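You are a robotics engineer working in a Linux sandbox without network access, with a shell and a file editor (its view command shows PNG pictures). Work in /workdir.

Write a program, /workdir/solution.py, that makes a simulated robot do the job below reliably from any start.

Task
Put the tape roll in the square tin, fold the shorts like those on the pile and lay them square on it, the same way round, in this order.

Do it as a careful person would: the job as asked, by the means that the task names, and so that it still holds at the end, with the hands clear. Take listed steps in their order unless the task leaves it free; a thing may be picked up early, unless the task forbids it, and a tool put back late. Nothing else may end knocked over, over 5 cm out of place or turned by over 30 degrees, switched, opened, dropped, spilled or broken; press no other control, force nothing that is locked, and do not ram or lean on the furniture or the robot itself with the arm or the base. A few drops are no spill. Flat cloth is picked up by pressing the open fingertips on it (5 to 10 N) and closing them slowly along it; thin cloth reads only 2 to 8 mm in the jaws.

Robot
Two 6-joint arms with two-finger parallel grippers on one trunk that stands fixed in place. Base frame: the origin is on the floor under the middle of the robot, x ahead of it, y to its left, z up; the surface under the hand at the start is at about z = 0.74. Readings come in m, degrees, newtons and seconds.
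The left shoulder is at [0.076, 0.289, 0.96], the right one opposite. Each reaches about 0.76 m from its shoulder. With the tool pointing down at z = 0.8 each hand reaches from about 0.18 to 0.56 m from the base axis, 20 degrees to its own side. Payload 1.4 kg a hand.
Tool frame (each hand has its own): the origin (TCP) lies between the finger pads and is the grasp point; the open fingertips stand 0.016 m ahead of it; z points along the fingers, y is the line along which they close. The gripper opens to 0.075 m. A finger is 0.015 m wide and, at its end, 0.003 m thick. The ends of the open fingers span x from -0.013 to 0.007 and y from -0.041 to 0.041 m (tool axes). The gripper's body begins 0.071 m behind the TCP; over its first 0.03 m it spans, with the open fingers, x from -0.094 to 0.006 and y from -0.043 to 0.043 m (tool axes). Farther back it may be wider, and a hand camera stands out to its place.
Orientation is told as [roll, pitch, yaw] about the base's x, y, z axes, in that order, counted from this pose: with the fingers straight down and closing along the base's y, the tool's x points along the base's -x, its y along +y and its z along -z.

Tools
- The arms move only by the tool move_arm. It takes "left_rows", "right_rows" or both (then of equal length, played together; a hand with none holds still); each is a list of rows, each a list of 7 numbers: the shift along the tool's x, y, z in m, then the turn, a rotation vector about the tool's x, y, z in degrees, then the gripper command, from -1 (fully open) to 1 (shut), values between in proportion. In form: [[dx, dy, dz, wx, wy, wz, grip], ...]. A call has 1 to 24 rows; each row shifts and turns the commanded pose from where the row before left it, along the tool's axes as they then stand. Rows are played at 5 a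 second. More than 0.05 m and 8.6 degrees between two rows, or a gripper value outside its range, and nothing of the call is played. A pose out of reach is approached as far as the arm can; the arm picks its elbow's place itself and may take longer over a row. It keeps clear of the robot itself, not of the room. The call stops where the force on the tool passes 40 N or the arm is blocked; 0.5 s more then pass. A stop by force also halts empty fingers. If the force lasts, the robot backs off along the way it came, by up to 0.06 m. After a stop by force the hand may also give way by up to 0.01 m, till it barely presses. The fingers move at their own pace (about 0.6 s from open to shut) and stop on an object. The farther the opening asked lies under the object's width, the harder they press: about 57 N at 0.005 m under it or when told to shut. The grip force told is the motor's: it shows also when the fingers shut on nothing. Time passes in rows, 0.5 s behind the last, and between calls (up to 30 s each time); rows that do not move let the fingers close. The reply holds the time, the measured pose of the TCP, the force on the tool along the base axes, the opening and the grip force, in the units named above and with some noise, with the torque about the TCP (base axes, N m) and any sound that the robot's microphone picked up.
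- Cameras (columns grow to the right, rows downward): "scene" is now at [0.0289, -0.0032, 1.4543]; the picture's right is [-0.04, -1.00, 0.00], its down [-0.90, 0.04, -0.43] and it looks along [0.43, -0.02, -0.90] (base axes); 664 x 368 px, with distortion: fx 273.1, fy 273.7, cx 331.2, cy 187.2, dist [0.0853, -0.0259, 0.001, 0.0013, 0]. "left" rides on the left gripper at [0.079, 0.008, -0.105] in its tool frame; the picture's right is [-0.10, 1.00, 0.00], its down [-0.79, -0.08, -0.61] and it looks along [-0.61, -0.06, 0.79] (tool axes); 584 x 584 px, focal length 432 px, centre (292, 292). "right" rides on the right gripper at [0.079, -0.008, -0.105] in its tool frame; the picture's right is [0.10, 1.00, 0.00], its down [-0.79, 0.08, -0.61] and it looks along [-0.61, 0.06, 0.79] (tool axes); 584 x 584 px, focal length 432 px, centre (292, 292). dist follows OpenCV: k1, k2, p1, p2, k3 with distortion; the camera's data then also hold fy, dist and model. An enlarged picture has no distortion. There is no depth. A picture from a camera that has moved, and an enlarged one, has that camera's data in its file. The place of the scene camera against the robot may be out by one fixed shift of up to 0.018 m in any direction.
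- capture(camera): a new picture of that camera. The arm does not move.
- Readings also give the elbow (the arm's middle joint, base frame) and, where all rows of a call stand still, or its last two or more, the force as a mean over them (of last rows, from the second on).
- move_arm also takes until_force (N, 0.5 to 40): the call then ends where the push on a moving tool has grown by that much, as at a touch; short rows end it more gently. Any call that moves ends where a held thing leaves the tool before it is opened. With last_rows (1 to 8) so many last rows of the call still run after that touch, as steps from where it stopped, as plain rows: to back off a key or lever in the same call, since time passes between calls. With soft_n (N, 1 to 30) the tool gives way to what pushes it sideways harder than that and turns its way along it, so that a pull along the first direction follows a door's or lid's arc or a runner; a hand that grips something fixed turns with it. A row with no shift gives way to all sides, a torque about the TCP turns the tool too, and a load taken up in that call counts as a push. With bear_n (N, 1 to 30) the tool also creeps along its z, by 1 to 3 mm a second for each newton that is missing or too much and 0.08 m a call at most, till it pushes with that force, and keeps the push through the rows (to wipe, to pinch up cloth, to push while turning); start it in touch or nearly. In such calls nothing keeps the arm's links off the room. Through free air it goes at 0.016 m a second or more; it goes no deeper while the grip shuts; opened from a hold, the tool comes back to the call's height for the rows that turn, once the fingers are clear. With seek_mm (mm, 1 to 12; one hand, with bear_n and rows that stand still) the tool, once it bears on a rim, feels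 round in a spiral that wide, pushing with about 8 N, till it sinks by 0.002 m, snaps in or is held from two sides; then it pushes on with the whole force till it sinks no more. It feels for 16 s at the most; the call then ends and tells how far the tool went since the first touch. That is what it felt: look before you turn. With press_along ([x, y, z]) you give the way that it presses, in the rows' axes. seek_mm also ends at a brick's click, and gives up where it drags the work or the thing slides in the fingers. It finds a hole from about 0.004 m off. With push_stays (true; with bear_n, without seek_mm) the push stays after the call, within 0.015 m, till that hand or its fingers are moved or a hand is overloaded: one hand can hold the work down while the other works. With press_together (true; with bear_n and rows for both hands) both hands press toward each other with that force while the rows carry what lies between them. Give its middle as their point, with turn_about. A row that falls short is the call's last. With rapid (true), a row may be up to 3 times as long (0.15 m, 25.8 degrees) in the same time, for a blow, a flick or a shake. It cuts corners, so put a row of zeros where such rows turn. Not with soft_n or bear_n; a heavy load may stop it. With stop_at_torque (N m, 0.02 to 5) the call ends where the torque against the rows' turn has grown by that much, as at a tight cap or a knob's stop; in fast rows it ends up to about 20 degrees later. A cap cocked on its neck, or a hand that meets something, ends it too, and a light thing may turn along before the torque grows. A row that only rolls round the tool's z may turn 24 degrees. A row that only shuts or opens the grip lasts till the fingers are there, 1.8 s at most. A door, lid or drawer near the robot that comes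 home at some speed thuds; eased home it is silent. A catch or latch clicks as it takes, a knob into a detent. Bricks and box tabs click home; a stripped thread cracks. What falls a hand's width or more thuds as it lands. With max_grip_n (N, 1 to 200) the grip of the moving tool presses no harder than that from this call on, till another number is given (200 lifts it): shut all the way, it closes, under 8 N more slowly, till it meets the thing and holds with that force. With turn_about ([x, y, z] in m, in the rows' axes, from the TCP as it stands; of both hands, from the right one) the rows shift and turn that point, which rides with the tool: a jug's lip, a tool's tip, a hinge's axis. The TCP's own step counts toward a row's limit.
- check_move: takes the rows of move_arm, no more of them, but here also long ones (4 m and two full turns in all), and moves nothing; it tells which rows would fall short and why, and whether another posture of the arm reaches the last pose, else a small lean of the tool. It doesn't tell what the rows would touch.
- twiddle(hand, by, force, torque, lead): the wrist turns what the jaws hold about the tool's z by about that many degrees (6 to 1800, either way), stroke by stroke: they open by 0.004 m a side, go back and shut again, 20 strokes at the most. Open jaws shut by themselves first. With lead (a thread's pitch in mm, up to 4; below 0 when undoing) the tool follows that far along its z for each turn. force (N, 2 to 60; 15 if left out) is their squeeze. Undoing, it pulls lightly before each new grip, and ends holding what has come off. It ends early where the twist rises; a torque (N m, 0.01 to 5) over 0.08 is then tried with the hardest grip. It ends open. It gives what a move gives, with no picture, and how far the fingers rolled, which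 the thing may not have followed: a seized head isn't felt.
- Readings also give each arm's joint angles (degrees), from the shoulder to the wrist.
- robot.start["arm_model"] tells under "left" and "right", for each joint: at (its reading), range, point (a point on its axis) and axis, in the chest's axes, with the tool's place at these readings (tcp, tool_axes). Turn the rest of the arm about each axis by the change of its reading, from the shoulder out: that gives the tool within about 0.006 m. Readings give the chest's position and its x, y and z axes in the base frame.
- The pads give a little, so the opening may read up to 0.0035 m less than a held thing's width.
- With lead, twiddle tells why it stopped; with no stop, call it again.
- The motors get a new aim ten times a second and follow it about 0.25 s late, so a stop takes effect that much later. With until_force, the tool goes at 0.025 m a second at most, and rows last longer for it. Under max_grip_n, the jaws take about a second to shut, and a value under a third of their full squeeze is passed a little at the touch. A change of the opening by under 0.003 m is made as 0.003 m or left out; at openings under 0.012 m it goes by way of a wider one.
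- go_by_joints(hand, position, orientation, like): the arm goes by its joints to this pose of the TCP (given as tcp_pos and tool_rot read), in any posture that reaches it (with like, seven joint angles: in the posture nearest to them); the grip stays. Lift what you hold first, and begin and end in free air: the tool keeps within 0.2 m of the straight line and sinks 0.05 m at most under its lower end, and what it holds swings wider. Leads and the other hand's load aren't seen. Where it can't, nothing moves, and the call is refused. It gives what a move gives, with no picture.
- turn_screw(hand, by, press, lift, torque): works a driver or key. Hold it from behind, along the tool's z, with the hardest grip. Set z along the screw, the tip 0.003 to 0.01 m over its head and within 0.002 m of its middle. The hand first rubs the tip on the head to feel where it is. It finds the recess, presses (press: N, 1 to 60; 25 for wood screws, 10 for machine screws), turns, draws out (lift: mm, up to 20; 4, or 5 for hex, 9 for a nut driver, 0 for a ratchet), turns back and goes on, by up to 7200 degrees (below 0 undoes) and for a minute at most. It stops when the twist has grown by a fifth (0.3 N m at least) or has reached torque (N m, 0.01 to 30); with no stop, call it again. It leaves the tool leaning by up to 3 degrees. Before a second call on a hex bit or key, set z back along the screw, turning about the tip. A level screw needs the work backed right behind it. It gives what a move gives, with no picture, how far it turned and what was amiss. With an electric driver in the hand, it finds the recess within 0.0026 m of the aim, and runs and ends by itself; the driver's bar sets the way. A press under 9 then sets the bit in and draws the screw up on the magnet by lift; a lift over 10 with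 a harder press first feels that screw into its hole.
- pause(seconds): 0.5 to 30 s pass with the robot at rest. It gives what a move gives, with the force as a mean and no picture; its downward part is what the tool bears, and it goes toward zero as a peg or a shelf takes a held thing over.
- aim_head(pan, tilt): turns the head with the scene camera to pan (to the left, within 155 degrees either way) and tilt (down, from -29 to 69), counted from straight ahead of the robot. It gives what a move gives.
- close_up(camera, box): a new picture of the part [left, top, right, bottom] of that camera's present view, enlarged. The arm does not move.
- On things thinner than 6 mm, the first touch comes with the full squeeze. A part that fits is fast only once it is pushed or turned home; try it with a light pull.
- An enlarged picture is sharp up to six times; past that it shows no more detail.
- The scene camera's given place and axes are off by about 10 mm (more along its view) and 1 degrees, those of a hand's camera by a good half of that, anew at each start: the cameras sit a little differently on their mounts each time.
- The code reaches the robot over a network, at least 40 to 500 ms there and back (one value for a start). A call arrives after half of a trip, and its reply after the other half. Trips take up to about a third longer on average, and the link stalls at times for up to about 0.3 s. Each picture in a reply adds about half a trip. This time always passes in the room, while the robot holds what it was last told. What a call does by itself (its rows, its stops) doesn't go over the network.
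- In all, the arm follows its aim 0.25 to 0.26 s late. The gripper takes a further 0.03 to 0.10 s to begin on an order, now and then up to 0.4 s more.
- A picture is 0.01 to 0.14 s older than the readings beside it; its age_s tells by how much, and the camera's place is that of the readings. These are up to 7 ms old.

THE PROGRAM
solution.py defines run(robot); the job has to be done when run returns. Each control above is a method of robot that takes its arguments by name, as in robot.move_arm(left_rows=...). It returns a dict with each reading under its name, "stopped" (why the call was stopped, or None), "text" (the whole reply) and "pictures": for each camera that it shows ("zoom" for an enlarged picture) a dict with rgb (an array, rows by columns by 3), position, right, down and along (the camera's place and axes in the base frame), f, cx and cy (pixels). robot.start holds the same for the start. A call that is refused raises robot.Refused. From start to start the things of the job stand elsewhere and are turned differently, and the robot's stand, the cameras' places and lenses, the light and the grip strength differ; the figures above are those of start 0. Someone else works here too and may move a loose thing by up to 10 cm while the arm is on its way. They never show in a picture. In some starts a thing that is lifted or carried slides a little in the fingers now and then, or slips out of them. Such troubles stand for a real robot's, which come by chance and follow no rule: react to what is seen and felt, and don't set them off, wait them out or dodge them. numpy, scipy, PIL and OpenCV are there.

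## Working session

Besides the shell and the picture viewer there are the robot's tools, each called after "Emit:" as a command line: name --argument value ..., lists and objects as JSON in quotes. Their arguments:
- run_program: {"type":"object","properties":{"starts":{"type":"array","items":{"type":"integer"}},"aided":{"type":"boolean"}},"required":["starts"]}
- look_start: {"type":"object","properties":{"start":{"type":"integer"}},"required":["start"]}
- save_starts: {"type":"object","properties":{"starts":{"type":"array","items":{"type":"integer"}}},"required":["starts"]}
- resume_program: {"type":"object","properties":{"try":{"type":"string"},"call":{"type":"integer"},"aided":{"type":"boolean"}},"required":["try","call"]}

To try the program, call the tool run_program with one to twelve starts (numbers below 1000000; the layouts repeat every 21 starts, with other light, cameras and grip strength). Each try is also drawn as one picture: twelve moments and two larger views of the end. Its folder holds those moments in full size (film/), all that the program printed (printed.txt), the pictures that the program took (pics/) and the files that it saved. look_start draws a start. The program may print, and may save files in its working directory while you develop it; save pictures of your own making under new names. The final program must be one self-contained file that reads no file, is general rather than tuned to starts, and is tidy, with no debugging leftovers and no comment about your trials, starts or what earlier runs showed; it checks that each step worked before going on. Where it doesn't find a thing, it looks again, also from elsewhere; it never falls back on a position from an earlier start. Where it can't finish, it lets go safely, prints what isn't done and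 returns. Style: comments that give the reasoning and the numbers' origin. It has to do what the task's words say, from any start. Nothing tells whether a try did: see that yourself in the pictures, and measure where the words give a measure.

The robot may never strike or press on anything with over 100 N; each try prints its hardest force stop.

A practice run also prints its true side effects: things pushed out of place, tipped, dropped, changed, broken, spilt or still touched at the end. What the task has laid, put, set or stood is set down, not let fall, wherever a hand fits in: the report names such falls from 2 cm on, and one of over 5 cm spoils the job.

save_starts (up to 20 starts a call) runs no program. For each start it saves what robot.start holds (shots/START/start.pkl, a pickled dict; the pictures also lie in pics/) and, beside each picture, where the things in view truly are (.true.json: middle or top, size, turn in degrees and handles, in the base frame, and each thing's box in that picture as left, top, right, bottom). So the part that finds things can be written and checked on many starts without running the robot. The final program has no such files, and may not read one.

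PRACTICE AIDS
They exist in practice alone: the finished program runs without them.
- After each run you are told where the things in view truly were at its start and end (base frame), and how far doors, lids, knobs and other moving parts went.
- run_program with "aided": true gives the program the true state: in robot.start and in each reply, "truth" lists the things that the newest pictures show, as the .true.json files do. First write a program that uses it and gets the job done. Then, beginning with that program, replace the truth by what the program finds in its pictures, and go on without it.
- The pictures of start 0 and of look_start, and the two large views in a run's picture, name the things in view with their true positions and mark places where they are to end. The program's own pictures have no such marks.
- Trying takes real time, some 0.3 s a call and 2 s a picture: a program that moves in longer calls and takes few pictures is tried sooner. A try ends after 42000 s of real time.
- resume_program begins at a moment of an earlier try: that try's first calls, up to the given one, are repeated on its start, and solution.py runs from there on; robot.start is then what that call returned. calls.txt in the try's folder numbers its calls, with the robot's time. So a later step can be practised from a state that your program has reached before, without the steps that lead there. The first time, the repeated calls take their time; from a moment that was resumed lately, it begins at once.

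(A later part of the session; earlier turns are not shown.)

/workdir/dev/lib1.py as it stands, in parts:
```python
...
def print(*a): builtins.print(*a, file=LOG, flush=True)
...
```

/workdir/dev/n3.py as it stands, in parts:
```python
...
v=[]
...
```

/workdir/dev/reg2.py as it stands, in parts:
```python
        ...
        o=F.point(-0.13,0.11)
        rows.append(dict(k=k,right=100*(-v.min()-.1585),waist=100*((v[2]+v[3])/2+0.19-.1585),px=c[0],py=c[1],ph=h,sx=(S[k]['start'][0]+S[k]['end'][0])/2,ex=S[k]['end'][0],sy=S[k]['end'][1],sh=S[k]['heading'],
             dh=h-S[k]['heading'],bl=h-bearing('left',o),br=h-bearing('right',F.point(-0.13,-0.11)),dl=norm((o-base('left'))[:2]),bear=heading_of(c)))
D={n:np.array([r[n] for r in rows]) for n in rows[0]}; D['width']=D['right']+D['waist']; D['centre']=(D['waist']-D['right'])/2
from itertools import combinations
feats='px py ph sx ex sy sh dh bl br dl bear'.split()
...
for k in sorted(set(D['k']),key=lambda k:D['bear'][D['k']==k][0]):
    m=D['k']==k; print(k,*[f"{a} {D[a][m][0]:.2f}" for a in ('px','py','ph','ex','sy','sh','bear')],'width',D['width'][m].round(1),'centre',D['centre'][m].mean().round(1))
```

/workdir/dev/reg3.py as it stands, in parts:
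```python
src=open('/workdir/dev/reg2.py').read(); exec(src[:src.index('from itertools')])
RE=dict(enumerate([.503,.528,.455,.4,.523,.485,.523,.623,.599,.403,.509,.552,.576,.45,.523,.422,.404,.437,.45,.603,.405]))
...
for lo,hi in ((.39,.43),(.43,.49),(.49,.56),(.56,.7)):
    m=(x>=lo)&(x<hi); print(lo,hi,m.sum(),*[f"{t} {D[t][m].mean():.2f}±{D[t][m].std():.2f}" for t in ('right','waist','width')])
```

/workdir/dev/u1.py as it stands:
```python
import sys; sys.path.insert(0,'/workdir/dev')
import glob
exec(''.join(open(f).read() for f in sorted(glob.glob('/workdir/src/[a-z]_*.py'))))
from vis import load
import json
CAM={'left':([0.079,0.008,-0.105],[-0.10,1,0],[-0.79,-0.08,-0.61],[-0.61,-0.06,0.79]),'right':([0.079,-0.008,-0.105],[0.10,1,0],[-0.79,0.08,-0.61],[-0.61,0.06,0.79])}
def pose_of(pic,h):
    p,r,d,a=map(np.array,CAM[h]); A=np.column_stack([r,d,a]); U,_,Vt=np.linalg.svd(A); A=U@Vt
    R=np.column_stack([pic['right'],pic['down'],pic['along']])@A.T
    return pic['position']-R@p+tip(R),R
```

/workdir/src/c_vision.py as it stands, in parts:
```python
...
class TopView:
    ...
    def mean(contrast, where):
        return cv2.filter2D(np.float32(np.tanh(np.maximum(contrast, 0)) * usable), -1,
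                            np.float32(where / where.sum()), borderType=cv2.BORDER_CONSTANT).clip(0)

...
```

```bash
cd /workdir && cat > dev/end_110.txt <<'EOF'
437 [[0.621, -0.44, 0.773], [0.63, -0.444, 0.782], [0.709, -0.33, 0.775], [0.685, -0.333, 0.79],[0.703, -0.148, 0.796]]
438 [[0.697, -0.431, 0.775], [0.714, -0.427, 0.785], [0.768, -0.278, 0.775], [0.742, -0.307, 0.782],[0.715, -0.116, 0.798]]
439 [[0.794, -0.272, 0.774], [0.851, -0.252, 0.782], [0.913, -0.135, 0.778], [0.895, -0.122, 0.795],[0.893, 0.061, 0.781]]
440 [[0.596, -0.472, 0.768], [0.6, -0.472, 0.784], [0.701, -0.337, 0.775], [0.668, -0.355, 0.784],[0.674, -0.167, 0.798]]
441 [[0.731, -0.453, 0.773], [0.747, -0.482, 0.771], [0.823, -0.33, 0.773], [0.805, -0.334, 0.789],[0.793, -0.146, 0.792]]
442 [[0.675, -0.374, 0.773], [0.692, -0.373, 0.787], [0.755, -0.269, 0.776], [0.736, -0.271, 0.79],[0.746, -0.084, 0.794]]
443 [[0.598, -0.43, 0.773], [0.619, -0.444, 0.791], [0.688, -0.334, 0.777], [0.661, -0.333, 0.793],[0.678, -0.147, 0.791]]
444 [[0.654, -0.463, 0.774], [0.664, -0.478, 0.79], [0.738, -0.333, 0.777], [0.712, -0.342, 0.791],[0.7, -0.152, 0.793]]
445 [[0.683, -0.385, 0.772], [0.703, -0.392, 0.782], [0.802, -0.286, 0.774], [0.78, -0.282, 0.79],[0.82, -0.096, 0.791]]
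446 [[0.59, -0.379, 0.774], [0.612, -0.39, 0.784], [0.714, -0.296, 0.776], [0.684, -0.294, 0.791],[0.745, -0.114, 0.795]]
447 [[0.754, -0.468, 0.774], [0.774, -0.455, 0.776], [0.823, -0.279, 0.775], [0.805, -0.29, 0.788],[0.736, -0.121, 0.796]]
448 [[0.792, -0.278, 0.775], [0.81, -0.269, 0.786], [0.866, -0.136, 0.777], [0.845, -0.138, 0.791],[0.82, 0.049, 0.791]]
EOF
python dev/final.py 110 442 447 439 | grep -v layout; cat runs/110_start*/printed.txt; python dev/piles.py 110 -1 4 0.001
```

```text
437 out past the pile (cm): right 0.1  far -0.4  waist left -2.4
438 out past the pile (cm): right -0.2  far -0.1  waist left -0.4
439 out past the pile (cm): right 0.3  far -0.9  waist left 0.7
440 out past the pile (cm): right 0.3  far 1.3  waist left -1.2
441 out past the pile (cm): right 0.4  far 0.9  waist left 1.3
442 out past the pile (cm): right -1.4  far -0.5  waist left -1.3
443 out past the pile (cm): right 0.2  far -0.1  waist left -2.2
444 out past the pile (cm): right 0.6  far 0.1  waist left 0.1
445 out past the pile (cm): right 0.1  far 0.9  waist left -0.4
446 out past the pile (cm): right -0.7  far 0.8  waist left -1.0
447 out past the pile (cm): right 0.0  far 0.8  waist left 2.1
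448 out past the pile (cm): right -0.9  far -0.5  waist left 0.8
```

View /workdir/m0.png

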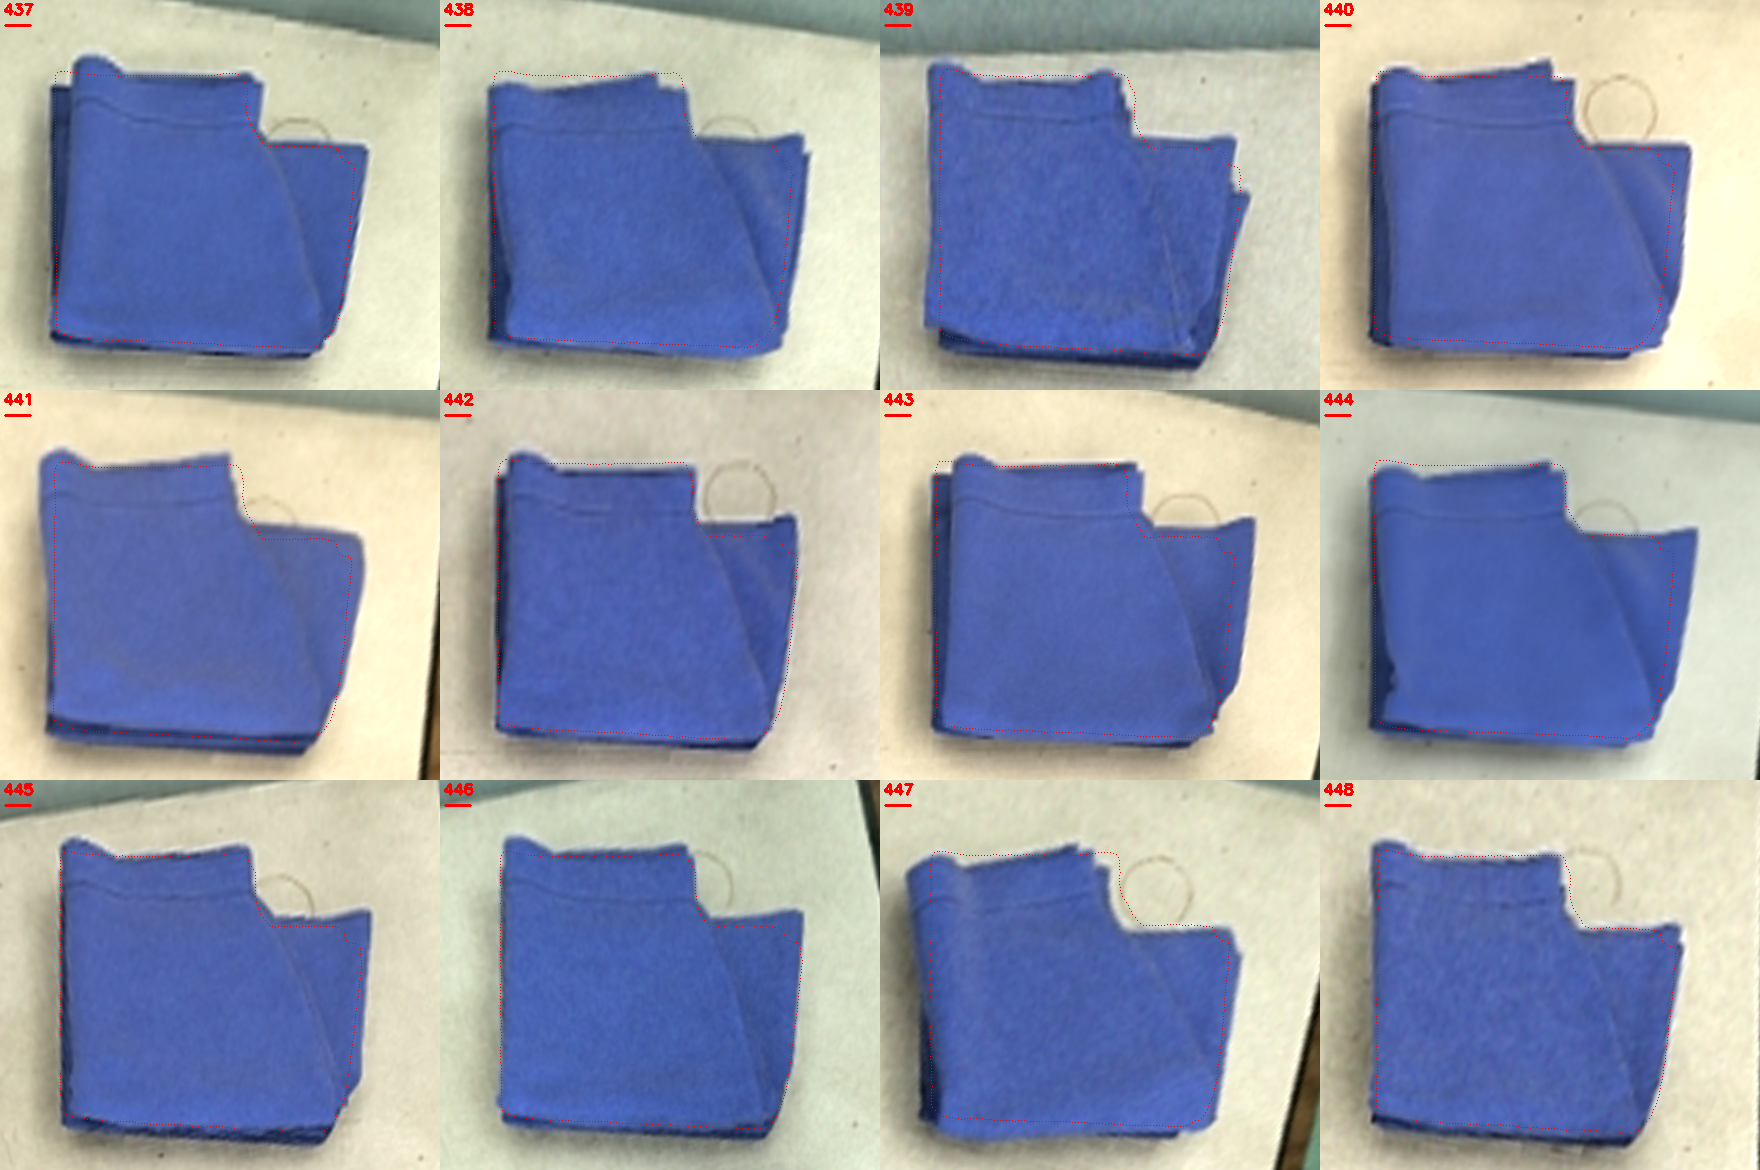

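View /workdir/m1.png

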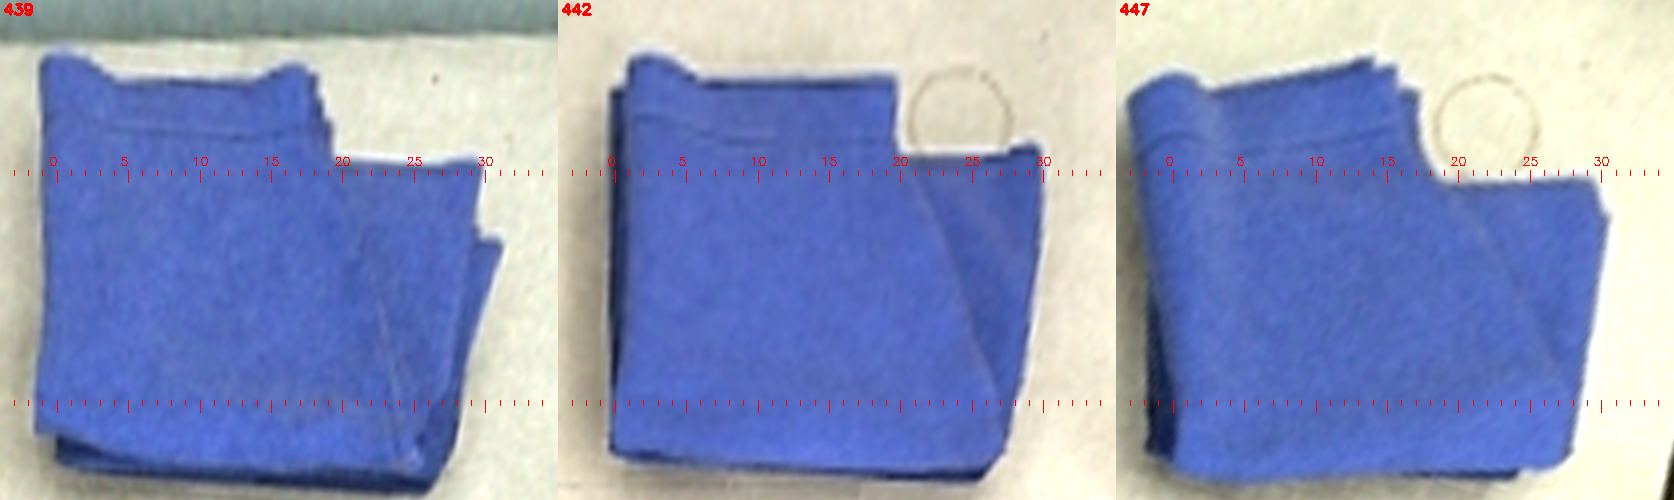

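Emit:
run_program --starts '[449,450,451,452,453,454,455,456,457,458,459,460]'

```text
start 449: the program ran to its end; ended at 151 s after 91 calls; force stops 0; side effects: none; picture: runs/111_start449/film.png
truly, at the start (base frame, m): tape roll middle [0.397, -0.056, 0.749], turned 12.0 degrees; tin top [0.491, -0.241, 0.744], turned -76.0 degrees; blue work shorts middle [0.477, 0.333, 0.743], its own corners (two of the hem, then the upper outer ends) [[0.171, 0.584, 0.747], [0.322, -0.032, 0.746], [0.759, 0.198, 0.747], [0.665, 0.579, 0.751]], the middle of its top edge [0.712, 0.39, 0.742], 100% lying open; square tin middle [0.491, -0.241, 0.755], turned -76.0 degrees
truly, at the end (base frame, m): tape roll middle [0.492, -0.24, 0.753], turned -26.0 degrees; tin top [0.491, -0.241, 0.744], turned -76.0 degrees; blue work shorts middle [0.724, -0.068, 0.782], its own corners (two of the hem, then the upper outer ends) [[0.788, -0.223, 0.774], [0.841, -0.227, 0.781], [0.891, -0.101, 0.778], [0.869, -0.087, 0.793]], the middle of its top edge [0.847, 0.09, 0.784], 32% lying open

start 450: the program ran to its end; ended at 139 s after 85 calls; force stops 0; side effects: none; picture: runs/111_start450/film.png
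truly, at the start (base frame, m): tape roll middle [0.24, -0.218, 0.749], turned -35.0 degrees; tin top [0.25, -0.324, 0.744], turned -4.0 degrees; blue work shorts middle [0.425, 0.165, 0.743], its own corners (two of the hem, then the upper outer ends) [[0.2, 0.491, 0.747], [0.174, -0.143, 0.746], [0.658, -0.043, 0.747], [0.673, 0.349, 0.751]], the middle of its top edge [0.666, 0.155, 0.742], 100% lying open; square tin middle [0.25, -0.324, 0.755], turned -4.0 degrees; folded work shorts middle [0.508, -0.341, 0.764], turned -79.0 degrees; folded work shorts middle [0.504, -0.346, 0.748], turned -81.0 degrees
truly, at the end (base frame, m): tape roll middle [0.248, -0.327, 0.753], turned -78.0 degrees; tin top [0.25, -0.324, 0.744], turned -4.0 degrees; blue work shorts middle [0.485, -0.325, 0.782], its own corners (two of the hem, then the upper outer ends) [[0.578, -0.484, 0.775], [0.586, -0.488, 0.794], [0.651, -0.352, 0.777], [0.629, -0.348, 0.792]], the middle of its top edge [0.604, -0.162, 0.785], 31% lying open; square tin middle [0.25, -0.324, 0.755], turned -4.0 degrees

start 451: the program ran to its end; ended at 141 s after 91 calls; force stops 0; side effects: none; picture: runs/111_start451/film.png
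truly, at the start (base frame, m): tape roll middle [0.368, -0.15, 0.749], turned -148.0 degrees; tin top [0.363, -0.29, 0.744], turned -92.0 degrees; blue work shorts middle [0.509, 0.264, 0.743], its own corners (two of the hem, then the upper outer ends) [[0.284, 0.591, 0.747], [0.258, -0.043, 0.746], [0.742, 0.056, 0.747], [0.757, 0.449, 0.751]], the middle of its top edge [0.75, 0.254, 0.742], 100% lying open; square tin middle [0.363, -0.29, 0.755], turned -92.0 degrees
truly, at the end (base frame, m): tape roll middle [0.363, -0.29, 0.753], turned -134.0 degrees; tin top [0.363, -0.29, 0.744], turned -92.0 degrees; blue work shorts middle [0.595, -0.233, 0.781], its own corners (two of the hem, then the upper outer ends) [[0.685, -0.401, 0.77], [0.701, -0.409, 0.775], [0.755, -0.252, 0.776], [0.738, -0.252, 0.79]], the middle of its top edge [0.702, -0.067, 0.79], 32% lying open; square tin middle [0.363, -0.29, 0.755], turned -92.0 degrees

start 452: the program ran to its end; ended at 143 s after 89 calls; force stops 0; side effects: none; picture: runs/111_start452/film.png
truly, at the start (base frame, m): tape roll middle [0.395, -0.055, 0.749], turned 36.0 degrees; tin top [0.382, -0.251, 0.744], turned -89.0 degrees; blue work shorts middle [0.493, 0.312, 0.743], its own corners (two of the hem, then the upper outer ends) [[0.248, 0.623, 0.747], [0.262, -0.011, 0.746], [0.739, 0.119, 0.747], [0.73, 0.511, 0.751]], the middle of its top edge [0.735, 0.317, 0.742], 100% lying open; square tin middle [0.382, -0.251, 0.755], turned -89.0 degrees
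truly, at the end (base frame, m): tape roll middle [0.381, -0.25, 0.753], turned 30.0 degrees; tin top [0.382, -0.251, 0.744], turned -89.0 degrees; blue work shorts middle [0.596, -0.164, 0.781], its own corners (two of the hem, then the upper outer ends) [[0.703, -0.319, 0.775], [0.71, -0.315, 0.786], [0.76, -0.191, 0.776], [0.741, -0.194, 0.789]], the middle of its top edge [0.714, -0.014, 0.796], 31% lying open

start 453: the program ran to its end; ended at 163 s after 81 calls; force stops 0; side effects: none; picture: runs/111_start453/film.png
truly, at the start (base frame, m): tape roll middle [0.346, -0.155, 0.749], turned 104.0 degrees; tin top [0.469, -0.322, 0.744], turned -85.0 degrees; blue work shorts middle [0.543, 0.247, 0.743], its own corners (two of the hem, then the upper outer ends) [[0.278, 0.542, 0.747], [0.334, -0.09, 0.746], [0.801, 0.07, 0.747], [0.766, 0.462, 0.751]], the middle of its top edge [0.784, 0.268, 0.742], 100% lying open; square tin middle [0.469, -0.322, 0.755], turned -85.0 degrees
truly, at the end (base frame, m): tape roll middle [0.471, -0.32, 0.753], turned 37.0 degrees; tin top [0.469, -0.322, 0.744], turned -85.0 degrees; blue work shorts middle [0.72, -0.207, 0.782], its own corners (two of the hem, then the upper outer ends) [[0.732, -0.396, 0.773], [0.757, -0.403, 0.773], [0.869, -0.281, 0.774], [0.838, -0.291, 0.788]], the middle of its top edge [0.887, -0.104, 0.794], 32% lying open

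start 454: the program ran to its end; ended at 150 s after 92 calls; force stops 0; side effects: none; picture: runs/111_start454/film.png
truly, at the start (base frame, m): tape roll middle [0.353, -0.149, 0.749], turned -175.0 degrees; tin top [0.352, -0.365, 0.744], turned -85.0 degrees; blue work shorts middle [0.431, 0.203, 0.743], its own corners (two of the hem, then the upper outer ends) [[0.169, 0.501, 0.747], [0.219, -0.132, 0.746], [0.688, 0.024, 0.747], [0.656, 0.416, 0.751]], the middle of its top edge [0.672, 0.222, 0.742], 100% lying open; square tin middle [0.352, -0.365, 0.755], turned -85.0 degrees; folded work shorts middle [0.61, -0.281, 0.764], turned -69.0 degrees; folded work shorts middle [0.605, -0.285, 0.748], turned -72.0 degrees
truly, at the end (base frame, m): tape roll middle [0.351, -0.369, 0.753], turned 156.0 degrees; tin top [0.354, -0.366, 0.744], turned -86.0 degrees; blue work shorts middle [0.589, -0.264, 0.781], its own corners (two of the hem, then the upper outer ends) [[0.719, -0.378, 0.774], [0.74, -0.377, 0.777], [0.744, -0.258, 0.774], [0.732, -0.284, 0.782]], the middle of its top edge [0.672, -0.101, 0.798], 31% lying open; square tin middle [0.354, -0.366, 0.755], turned -86.0 degrees

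start 455: the program ran to its end; ended at 140 s after 88 calls; force stops 0; side effects: none; picture: runs/111_start455/film.png
truly, at the start (base frame, m): tape roll middle [0.359, -0.195, 0.749], turned -102.0 degrees; tin top [0.397, -0.326, 0.744], turned -90.0 degrees; blue work shorts middle [0.52, 0.234, 0.743], its own corners (two of the hem, then the upper outer ends) [[0.282, 0.551, 0.747], [0.282, -0.083, 0.746], [0.762, 0.035, 0.747], [0.761, 0.428, 0.751]], the middle of its top edge [0.762, 0.234, 0.742], 100% lying open; square tin middle [0.397, -0.326, 0.755], turned -90.0 degrees; folded work shorts middle [0.636, -0.265, 0.764], turned -80.0 degrees; folded work shorts middle [0.633, -0.272, 0.748], turned -82.0 degrees
truly, at the end (base frame, m): tape roll middle [0.398, -0.327, 0.753], turned -108.0 degrees; tin top [0.397, -0.326, 0.744], turned -90.0 degrees; blue work shorts middle [0.614, -0.246, 0.781], its own corners (two of the hem, then the upper outer ends) [[0.713, -0.407, 0.775], [0.728, -0.393, 0.782], [0.774, -0.276, 0.777], [0.751, -0.291, 0.79]], the middle of its top edge [0.735, -0.1, 0.795], 31% lying open; square tin middle [0.397, -0.326, 0.755], turned -90.0 degrees

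start 456: the program ran to its end; ended at 169 s after 105 calls; force stops 0; side effects: none; picture: runs/111_start456/film.png
truly, at the start (base frame, m): tape roll middle [0.337, -0.26, 0.749], turned 36.0 degrees; tin top [0.278, -0.398, 0.744], turned -103.0 degrees; blue work shorts middle [0.525, 0.119, 0.743], its own corners (two of the hem, then the upper outer ends) [[0.366, 0.482, 0.747], [0.221, -0.136, 0.746], [0.715, -0.129, 0.747], [0.804, 0.253, 0.751]], the middle of its top edge [0.761, 0.064, 0.742], 100% lying open; square tin middle [0.278, -0.398, 0.755], turned -103.0 degrees; folded work shorts middle [0.564, -0.389, 0.764], turned -85.0 degrees; folded work shorts middle [0.557, -0.39, 0.748], turned -88.0 degrees
truly, at the end (base frame, m): tape roll middle [0.277, -0.402, 0.753], turned 17.0 degrees; tin top [0.278, -0.398, 0.744], turned -103.0 degrees; blue work shorts middle [0.543, -0.371, 0.781], its own corners (two of the hem, then the upper outer ends) [[0.585, -0.557, 0.767], [0.646, -0.527, 0.782], [0.703, -0.423, 0.775], [0.68, -0.425, 0.789]], the middle of its top edge [0.686, -0.239, 0.797], 33% lying open; square tin middle [0.278, -0.398, 0.755], turned -103.0 degrees

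start 457: the program ran to its end; ended at 129 s after 85 calls; force stops 0; side effects: none; picture: runs/111_start457/film.png
truly, at the start (base frame, m): tape roll middle [0.304, -0.264, 0.749], turned 5.0 degrees; tin top [0.284, -0.401, 0.744], turned -94.0 degrees; blue work shorts middle [0.449, 0.148, 0.743], its own corners (two of the hem, then the upper outer ends) [[0.236, 0.483, 0.747], [0.188, -0.15, 0.746], [0.675, -0.068, 0.747], [0.704, 0.324, 0.751]], the middle of its top edge [0.69, 0.13, 0.742], 100% lying open; square tin middle [0.284, -0.401, 0.755], turned -94.0 degrees; folded work shorts middle [0.541, -0.319, 0.764], turned -93.0 degrees; folded work shorts middle [0.532, -0.333, 0.748], turned -96.0 degrees
truly, at the end (base frame, m): tape roll middle [0.275, -0.402, 0.753], turned -68.0 degrees; tin top [0.284, -0.401, 0.744], turned -94.0 degrees; blue work shorts middle [0.52, -0.302, 0.781], its own corners (two of the hem, then the upper outer ends) [[0.576, -0.479, 0.773], [0.584, -0.48, 0.79], [0.671, -0.368, 0.775], [0.653, -0.365, 0.789]], the middle of its top edge [0.671, -0.181, 0.793], 31% lying open; square tin middle [0.284, -0.401, 0.755], turned -94.0 degrees

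start 458: the program ran to its end; ended at 138 s after 83 calls; force stops 0; side effects: none; picture: runs/111_start458/film.png
truly, at the start (base frame, m): tape roll middle [0.328, -0.203, 0.749], turned -157.0 degrees; tin top [0.268, -0.323, 0.744], turned -99.0 degrees; blue work shorts middle [0.478, 0.21, 0.743], its own corners (two of the hem, then the upper outer ends) [[0.293, 0.561, 0.747], [0.193, -0.065, 0.746], [0.685, -0.024, 0.747], [0.747, 0.365, 0.751]], the middle of its top edge [0.717, 0.172, 0.742], 100% lying open; square tin middle [0.268, -0.323, 0.755], turned -99.0 degrees; folded work shorts middle [0.573, -0.285, 0.764], turned -89.0 degrees; folded work shorts middle [0.569, -0.292, 0.748], turned -92.0 degrees
truly, at the end (base frame, m): tape roll middle [0.274, -0.326, 0.753], turned -171.0 degrees; tin top [0.268, -0.323, 0.744], turned -99.0 degrees; blue work shorts middle [0.555, -0.269, 0.781], its own corners (two of the hem, then the upper outer ends) [[0.626, -0.438, 0.774], [0.644, -0.433, 0.779], [0.717, -0.322, 0.775], [0.694, -0.324, 0.792]], the middle of its top edge [0.696, -0.144, 0.799], 31% lying open; square tin middle [0.268, -0.323, 0.755], turned -99.0 degrees; front end shield middle [0.28, -0.882, 0.754], turned -99.0 degrees

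start 459: the program ran to its end; ended at 134 s after 91 calls; force stops 0; side effects: none; picture: runs/111_start459/film.png
truly, at the start (base frame, m): tape roll middle [0.376, -0.219, 0.749], turned -78.0 degrees; tin top [0.332, -0.359, 0.744], turned -91.0 degrees; blue work shorts middle [0.466, 0.198, 0.743], its own corners (two of the hem, then the upper outer ends) [[0.235, 0.52, 0.747], [0.222, -0.114, 0.746], [0.704, -0.005, 0.747], [0.711, 0.388, 0.751]], the middle of its top edge [0.708, 0.193, 0.742], 100% lying open; square tin middle [0.332, -0.359, 0.755], turned -91.0 degrees; folded work shorts middle [0.629, -0.282, 0.764], turned -83.0 degrees; folded work shorts middle [0.625, -0.29, 0.748], turned -85.0 degrees
truly, at the end (base frame, m): tape roll middle [0.332, -0.363, 0.753], turned -61.0 degrees; tin top [0.332, -0.359, 0.744], turned -91.0 degrees; blue work shorts middle [0.606, -0.275, 0.782], its own corners (two of the hem, then the upper outer ends) [[0.691, -0.439, 0.764], [0.715, -0.424, 0.775], [0.769, -0.281, 0.775], [0.749, -0.288, 0.796]], the middle of its top edge [0.696, -0.103, 0.784], 32% lying open; square tin middle [0.332, -0.359, 0.755], turned -91.0 degrees

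start 460: the program ran to its end; ended at 138 s after 89 calls; force stops 0; side effects: none; picture: runs/111_start460/film.png
truly, at the start (base frame, m): tape roll middle [0.459, -0.12, 0.749], turned 123.0 degrees; tin top [0.455, -0.255, 0.744], turned -85.0 degrees; blue work shorts middle [0.532, 0.313, 0.743], its own corners (two of the hem, then the upper outer ends) [[0.268, 0.609, 0.747], [0.321, -0.023, 0.746], [0.789, 0.135, 0.747], [0.756, 0.527, 0.751]], the middle of its top edge [0.773, 0.333, 0.742], 100% lying open; square tin middle [0.455, -0.255, 0.755], turned -85.0 degrees
truly, at the end (base frame, m): tape roll middle [0.459, -0.257, 0.753], turned 119.0 degrees; tin top [0.455, -0.255, 0.744], turned -85.0 degrees; blue work shorts middle [0.76, -0.089, 0.782], its own corners (two of the hem, then the upper outer ends) [[0.837, -0.246, 0.773], [0.857, -0.263, 0.785], [0.923, -0.118, 0.776], [0.905, -0.122, 0.79]], the middle of its top edge [0.888, 0.066, 0.793], 32% lying open
```

```bash
cd /workdir && cat > dev/end_111.txt <<'EOF'
449 [[0.788, -0.223, 0.774], [0.841, -0.227, 0.781], [0.891, -0.101, 0.778], [0.869, -0.087, 0.793],[0.847, 0.09, 0.784]]
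450 [[0.578, -0.484, 0.775], [0.586, -0.488, 0.794], [0.651, -0.352, 0.777], [0.629, -0.348, 0.792],[0.604, -0.162, 0.785]]
451 [[0.685, -0.401, 0.77], [0.701, -0.409, 0.775], [0.755, -0.252, 0.776], [0.738, -0.252, 0.79],[0.702, -0.067, 0.79]]
452 [[0.703, -0.319, 0.775], [0.71, -0.315, 0.786], [0.76, -0.191, 0.776], [0.741, -0.194, 0.789],[0.714, -0.014, 0.796]]
453 [[0.732, -0.396, 0.773], [0.757, -0.403, 0.773], [0.869, -0.281, 0.774], [0.838, -0.291, 0.788],[0.887, -0.104, 0.794]]
454 [[0.719, -0.378, 0.774], [0.74, -0.377, 0.777], [0.744, -0.258, 0.774], [0.732, -0.284, 0.782],[0.672, -0.101, 0.798]]
455 [[0.713, -0.407, 0.775], [0.728, -0.393, 0.782], [0.774, -0.276, 0.777], [0.751, -0.291, 0.79],[0.735, -0.1, 0.795]]
456 [[0.585, -0.557, 0.767], [0.646, -0.527, 0.782], [0.703, -0.423, 0.775], [0.68, -0.425, 0.789],[0.686, -0.239, 0.797]]
457 [[0.576, -0.479, 0.773], [0.584, -0.48, 0.79], [0.671, -0.368, 0.775], [0.653, -0.365, 0.789],[0.671, -0.181, 0.793]]
458 [[0.626, -0.438, 0.774], [0.644, -0.433, 0.779], [0.717, -0.322, 0.775], [0.694, -0.324, 0.792],[0.696, -0.144, 0.799]]
459 [[0.691, -0.439, 0.764], [0.715, -0.424, 0.775], [0.769, -0.281, 0.775], [0.749, -0.288, 0.796],[0.696, -0.103, 0.784]]
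460 [[0.837, -0.246, 0.773], [0.857, -0.263, 0.785], [0.923, -0.118, 0.776], [0.905, -0.122, 0.79],[0.888, 0.066, 0.793]]
EOF
python dev/final.py 111 | grep -v layout; cat runs/111_start*/printed.txt; python dev/piles.py 111 -1 4 0.001
```

```text
449 out past the pile (cm): right -0.0  far -0.2  waist left -0.9
450 out past the pile (cm): right 0.1  far -0.1  waist left -0.1
451 out past the pile (cm): right 1.2  far -0.2  waist left 1.1
452 out past the pile (cm): right -0.9  far -0.5  waist left -1.2
453 out past the pile (cm): right 0.5  far 0.2  waist left 0.0
454 out past the pile (cm): right -2.2  far -0.6  waist left -1.3
455 out past the pile (cm): right -0.2  far -0.4  waist left -1.7
456 out past the pile (cm): right 1.1  far -0.3  waist left -2.0
457 out past the pile (cm): right 0.0  far -0.7  waist left -1.4
458 out past the pile (cm): right -0.5  far 0.4  waist left -2.0
459 out past the pile (cm): right 0.5  far 0.0  waist left 1.1
460 out past the pile (cm): right -0.3  far 0.2  waist left 1.2
```

View /workdir/m0.png

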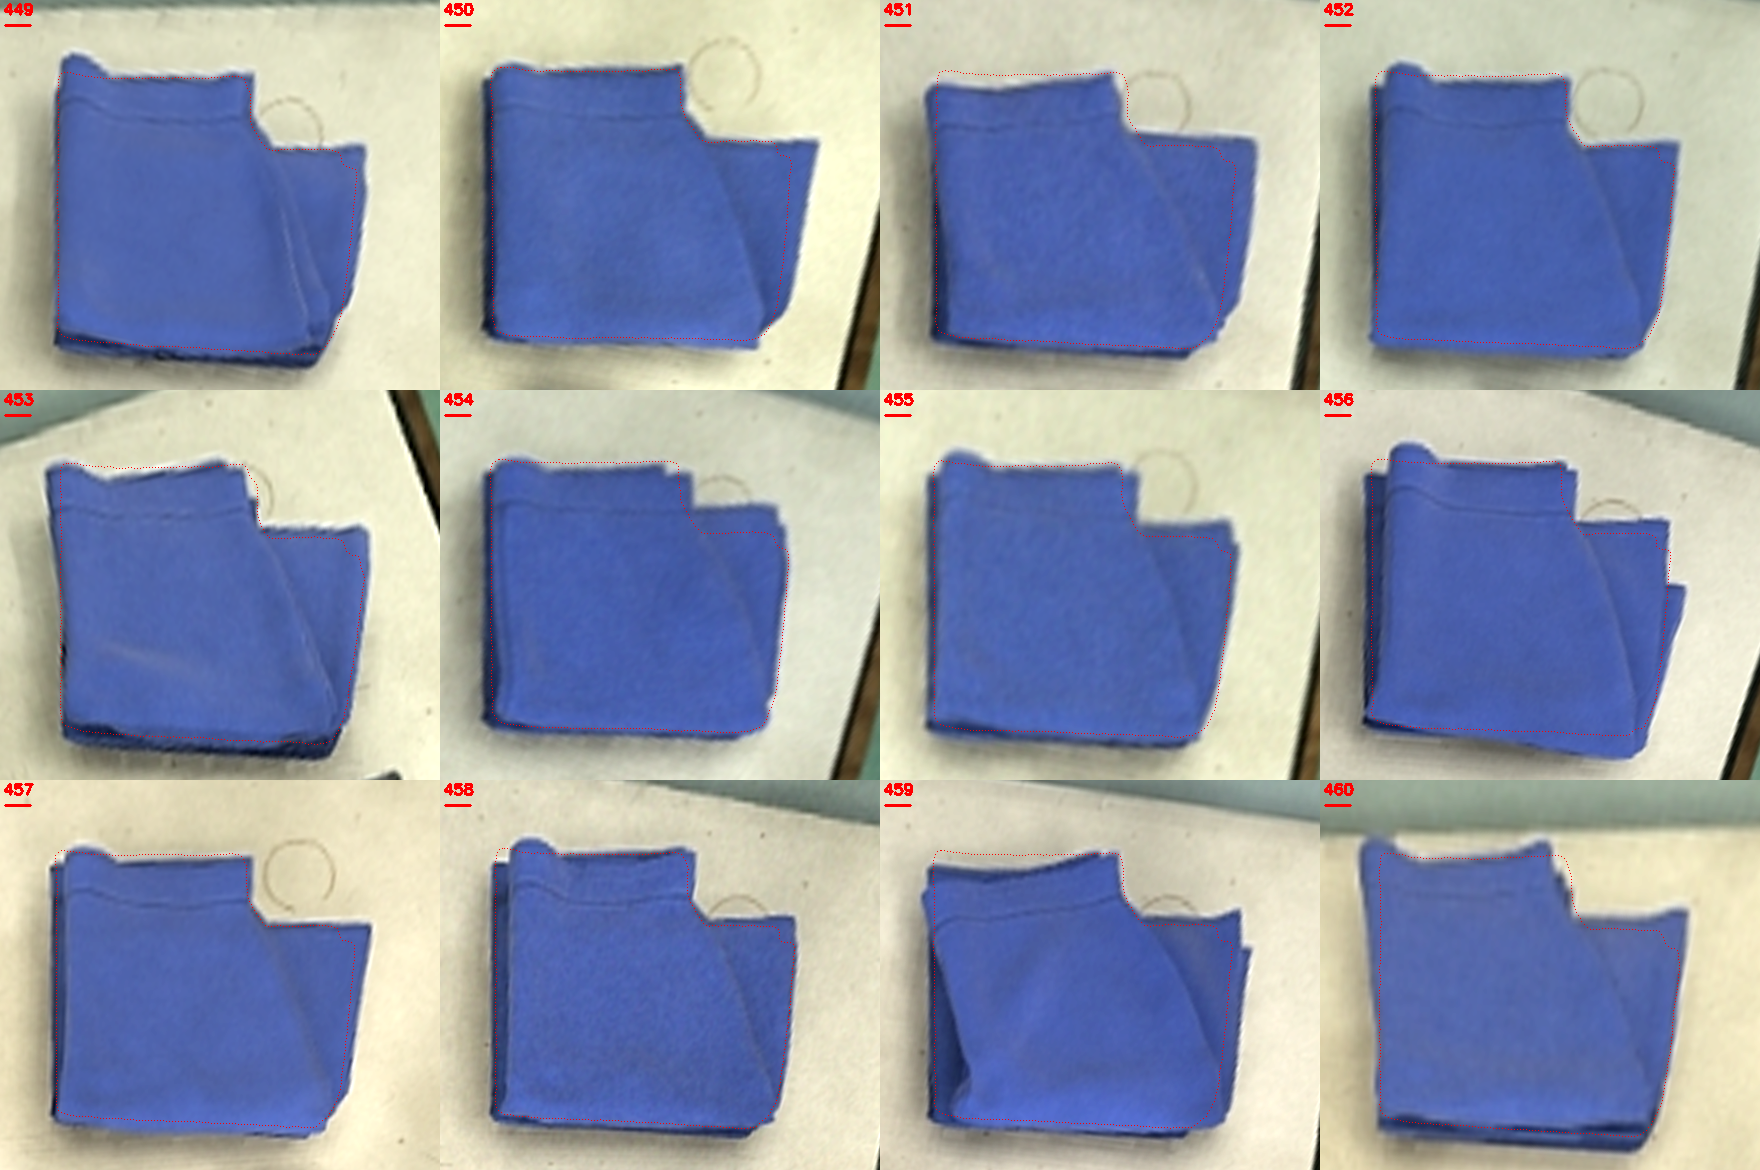

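```bash
cd /workdir && python dev/final.py 111 451 454 459 >/dev/null; python - <<'EOF'
import cv2,numpy as np,glob
a=cv2.imread('m1.png'); d='runs/111_start459/'
L=sorted(glob.glob(d+'pics/*_left.png'))[-3:]; R=sorted(glob.glob(d+'pics/*_right.png'))[-3:-1]
print(L,R,[f[-13:] for f in sorted(glob.glob(d+'pics/*.png'))[-16:]])
b=np.hstack([cv2.resize(cv2.imread(f),(334,334)) for f in L+R]); cv2.imwrite('m1.png',np.vstack([a[:,:1670],b]))
EOF
tail -32 runs/111_start459/calls.txt | tr '\n' ';'
```

```text
['runs/111_start459/pics/082_left.png', 'runs/111_start459/pics/101_left.png', 'runs/111_start459/pics/104_left.png'] ['runs/111_start459/pics/091_right.png', 'runs/111_start459/pics/102_right.png'] ['/050_left.png', '063_scene.png', '064_scene.png', '/067_left.png', '069_right.png', '/072_left.png', '/077_left.png', '078_right.png', '/082_left.png', '091_right.png', '100_scene.png', '/101_left.png', '102_right.png', '/104_left.png', '105_right.png', '111_scene.png']
60 90.1 s move_arm;61 92.0 s move_arm;62 93.2 s move_arm;63 93.3 s capture;64 94.4 s capture;65 96.0 s move_arm;66 97.2 s move_arm;67 97.3 s capture;68 99.3 s move_arm;69 100.6 s move_arm;70 101.8 s move_arm;71 107.4 s move_arm;72 108.4 s move_arm;73 109.6 s move_arm;74 109.8 s capture;75 115.3 s move_arm;76 116.4 s pause;77 118.2 s move_arm;78 119.2 s move_arm;79 120.5 s move_arm;80 121.7 s move_arm;81 121.8 s capture;82 122.0 s capture;83 122.6 s capture;84 124.7 s move_arm;85 124.8 s capture;86 125.4 s capture;87 127.2 s move_arm;88 128.2 s move_arm;89 129.8 s move_arm;90 133.6 s move_arm;91 133.8 s capture;
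```

View /workdir/m1.png

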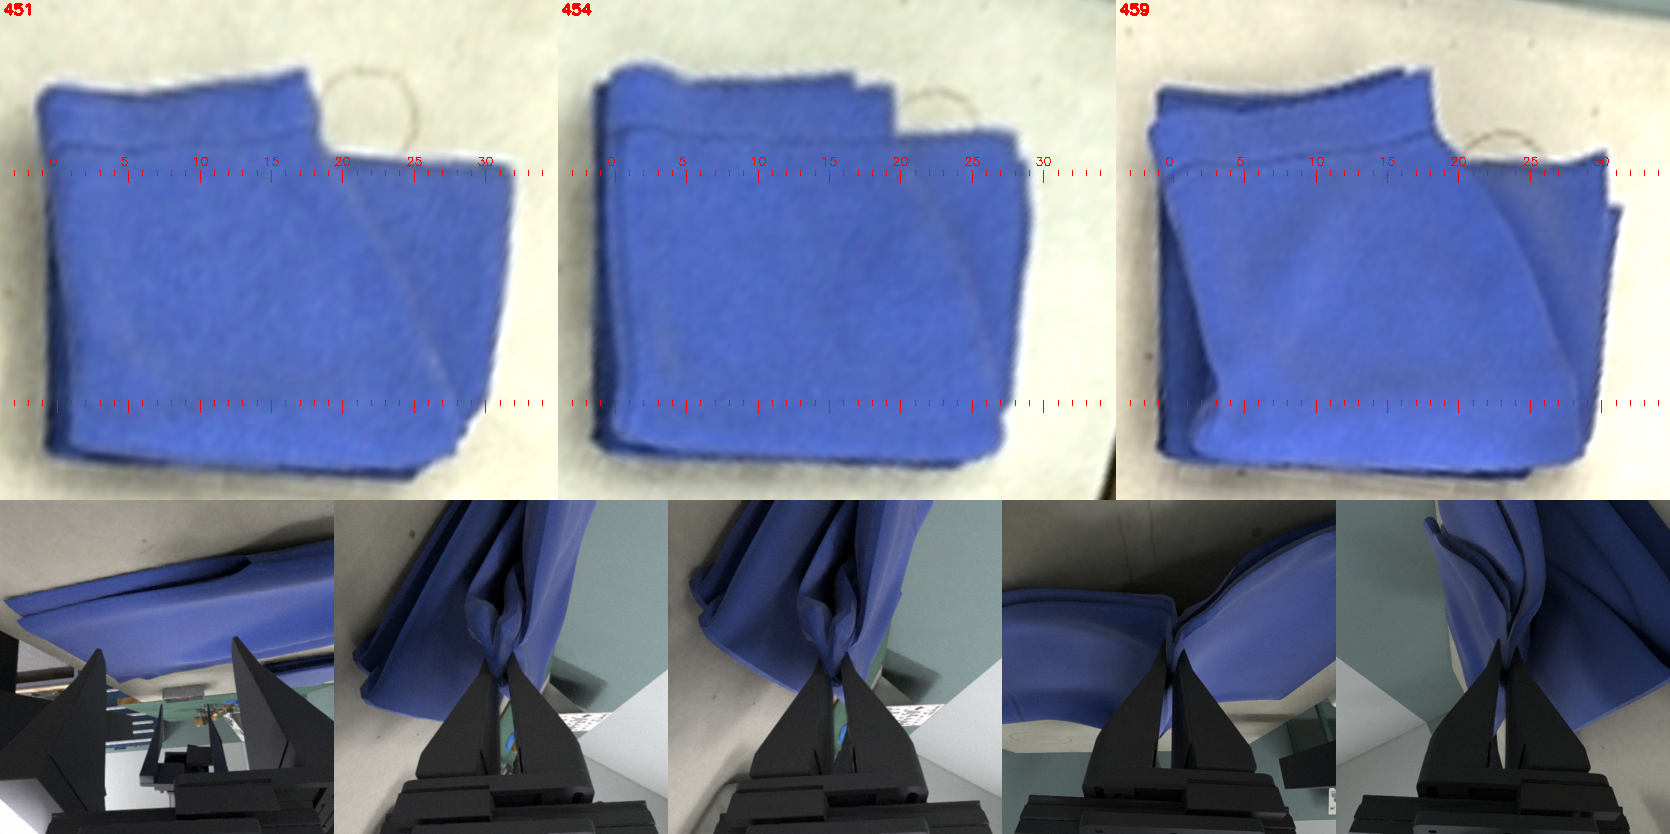

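```bash
cd /workdir && cat > dev/reg4.py <<'EOF'
src=open('/workdir/dev/reg2.py').read(); exec(src[:src.index('from itertools')].replace("rows.append(dict(k=k,","rows.append(dict(run=int(r),neck=100*(v[4]-.1585),hemu=100*u[1],k=k,"))
RE=dict(enumerate([.503,.528,.455,.4,.523,.485,.523,.623,.599,.403,.509,.552,.576,.45,.523,.422,.404,.437,.45,.603,.405]))
D['re']=x=np.array([RE[k] for k in D['k']]); new=D['run']>=108; D['w2']=D['right']+D['neck']
for name,M in (('old',~new),('new',new)):
  for lo,hi in ((.39,.43),(.43,.49),(.49,.56),(.56,.7),(0,1)):
    m=(x>=lo)&(x<hi)&M; print(name,lo,hi,m.sum(),*[f"{t} {D[t][m].mean():.2f}±{D[t][m].std():.2f}" for t in ('right','neck','w2')])
dl=np.interp(x,[.4,.55],[.002,.011])-.005
A=np.c_[np.eye(21)[D['k']],100*dl*new]
for t in ('right','neck','w2'):
    c=np.linalg.lstsq(A,D[t],rcond=None)[0]; print(t,'gain',c[-1].round(2)); D[t+'c']=D[t]+c[-1]*100*dl*~new
for k in sorted(set(D['k']),key=lambda k:RE[k]):
    m=D['k']==k; print(k,*[f"{a} {D[a][m][0]:.2f}" for a in ('re','ph','sh','bl','br')],'right',D['rightc'][m].mean().round(1),'neck',D['neckc'][m].mean().round(1),'w',D['w2c'][m].round(1),'hemu',D['hemu'][m].mean().round(1))
print(np.corrcoef(D['hemu'],D['rightc'])[0,1])
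EOF
python dev/reg4.py 091,092,093,094,095,103,108,110,111
```

```text
old 0.39 0.43 25 right 0.52±0.96 neck -0.87±0.77 w2 -0.35±1.38
old 0.43 0.49 15 right -0.01±1.07 neck -1.15±1.02 w2 -1.17±1.82
old 0.49 0.56 23 right -0.92±0.95 neck -1.35±1.25 w2 -2.27±1.91
old 0.56 0.7 9 right -1.10±0.62 neck -0.85±0.93 w2 -1.95±1.12
old 0 1 72 right -0.25±1.16 neck -1.08±1.04 w2 -1.33±1.83
new 0.39 0.43 7 right 0.19±0.51 neck -1.05±0.71 w2 -0.87±0.89
new 0.43 0.49 9 right -0.69±0.95 neck -1.18±1.09 w2 -1.87±1.62
new 0.49 0.56 11 right -0.06±0.78 neck -0.51±1.40 w2 -0.57±1.97
new 0.56 0.7 7 right -0.07±0.44 neck 0.35±0.86 w2 0.28±0.98
new 0 1 34 right -0.18±0.80 neck -0.62±1.23 w2 -0.80±1.70
right gain 1.49
neck gain 1.56
w2 gain 3.05
3 re 0.40 ph 3.00 sh -3.19 bl 55.01 br 20.93 right -0.6 neck -1.2 w [-1.1 -1.  -4.  -4.9 -0.7  0.7] hemu 7.2
9 re 0.40 ph 11.00 sh -2.89 bl 72.78 br 37.98 right 0.6 neck -1.3 w [-1.9 -0.5 -2.5 -1.2 -0.8  1.5 -0.5 -0. ] hemu 6.0
16 re 0.40 ph -3.00 sh -5.05 bl 51.60 br 16.46 right 0.2 neck -1.3 w [-1.6 -0.3 -0.6 -1.5 -1.2 -1.4] hemu 5.6
20 re 0.41 ph -2.00 sh -5.29 bl 51.65 br 15.80 right 0.5 neck -0.9 w [-0.5 -0.4 -0.8  0.5 -0.1 -0.2 -0.9] hemu 6.2
15 re 0.42 ph 5.00 sh -12.72 bl 63.30 br 33.66 right -0.3 neck -1.6 w [-3.2 -0.4 -2.5 -2.3 -0.9] hemu 6.6
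17 re 0.44 ph 1.00 sh -8.24 bl 52.39 br 15.18 right -0.1 neck -1.7 w [-0.9 -0.9 -2.6 -2.2 -2.4] hemu 5.9
13 re 0.45 ph 21.00 sh 5.42 bl 74.44 br 36.55 right -1.1 neck -1.8 w [-3.6 -2.  -3.3 -3.8 -1.4 -3.5] hemu 7.8
18 re 0.45 ph 7.00 sh -0.63 bl 55.88 br 20.28 right 0.5 neck 0.3 w [ 1.   1.8  0.4 -0.7  1.6] hemu 6.6
2 re 0.46 ph 0.00 sh -12.58 bl 52.78 br 14.63 right 0.7 neck -1.4 w [ 1.5 -2.9  0.4 -2. ] hemu 5.5
5 re 0.48 ph -14.00 sh -1.69 bl 28.69 br -13.80 right -1.0 neck -0.9 w [-1.7  0.2 -4.5 -1.7] hemu 6.8
0 re 0.50 ph 2.00 sh -2.21 bl 49.03 br 17.60 right 0.2 neck 1.2 w [1.9 0.1 1.9 1.7] hemu 6.9
10 re 0.51 ph 6.00 sh -1.71 bl 53.25 br 14.93 right 0.5 neck -0.5 w [-3.1  0.1  0.7  2.3] hemu 6.5
4 re 0.52 ph -12.00 sh -3.64 bl 25.66 br -11.80 right -0.3 neck -0.3 w [-1.6 -0.8  1.8 -2.4 -0.3] hemu 6.4
6 re 0.52 ph 16.00 sh 1.73 bl 65.78 br 33.30 right -0.3 neck -0.2 w [-2.4  1.9 -3.8  2.2] hemu 6.0
14 re 0.52 ph 10.52 sh -0.05 bl 58.80 br 21.97 right 0.2 neck -1.0 w [-0.7  1.8 -1.4 -1.7 -1.9] hemu 7.1
1 re 0.53 ph 0.00 sh -2.60 bl 44.19 br 5.17 right -0.6 neck -1.7 w [-1.8 -4.1 -2.  -0.8 -2.3 -2.7] hemu 7.6
11 re 0.55 ph 12.16 sh 1.89 bl 56.58 br 14.47 right -0.7 neck -0.9 w [-2.  -2.8  0.5 -2.7 -0.7 -2.1] hemu 6.7
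12 re 0.58 ph -15.10 sh 4.76 bl 18.68 br -15.04 right -0.2 neck -0.0 w [-1.1 -0.1  0.6] hemu 7.4
8 re 0.60 ph 12.84 sh 13.55 bl 42.69 br 5.27 right 0.2 neck -0.7 w [-0.5  0.7 -1.2 -0.9] hemu 6.8
19 re 0.60 ph 3.28 sh 5.16 bl 31.12 br -3.53 right -0.3 neck 0.7 w [-1.7 -0.2  2.2  1.   1. ] hemu 6.4
7 re 0.62 ph 10.96 sh 10.31 bl 45.17 br 7.94 right -0.3 neck 0.6 w [-1.   0.7  1.7 -0.1] hemu 6.3
-0.4830050195793043
```

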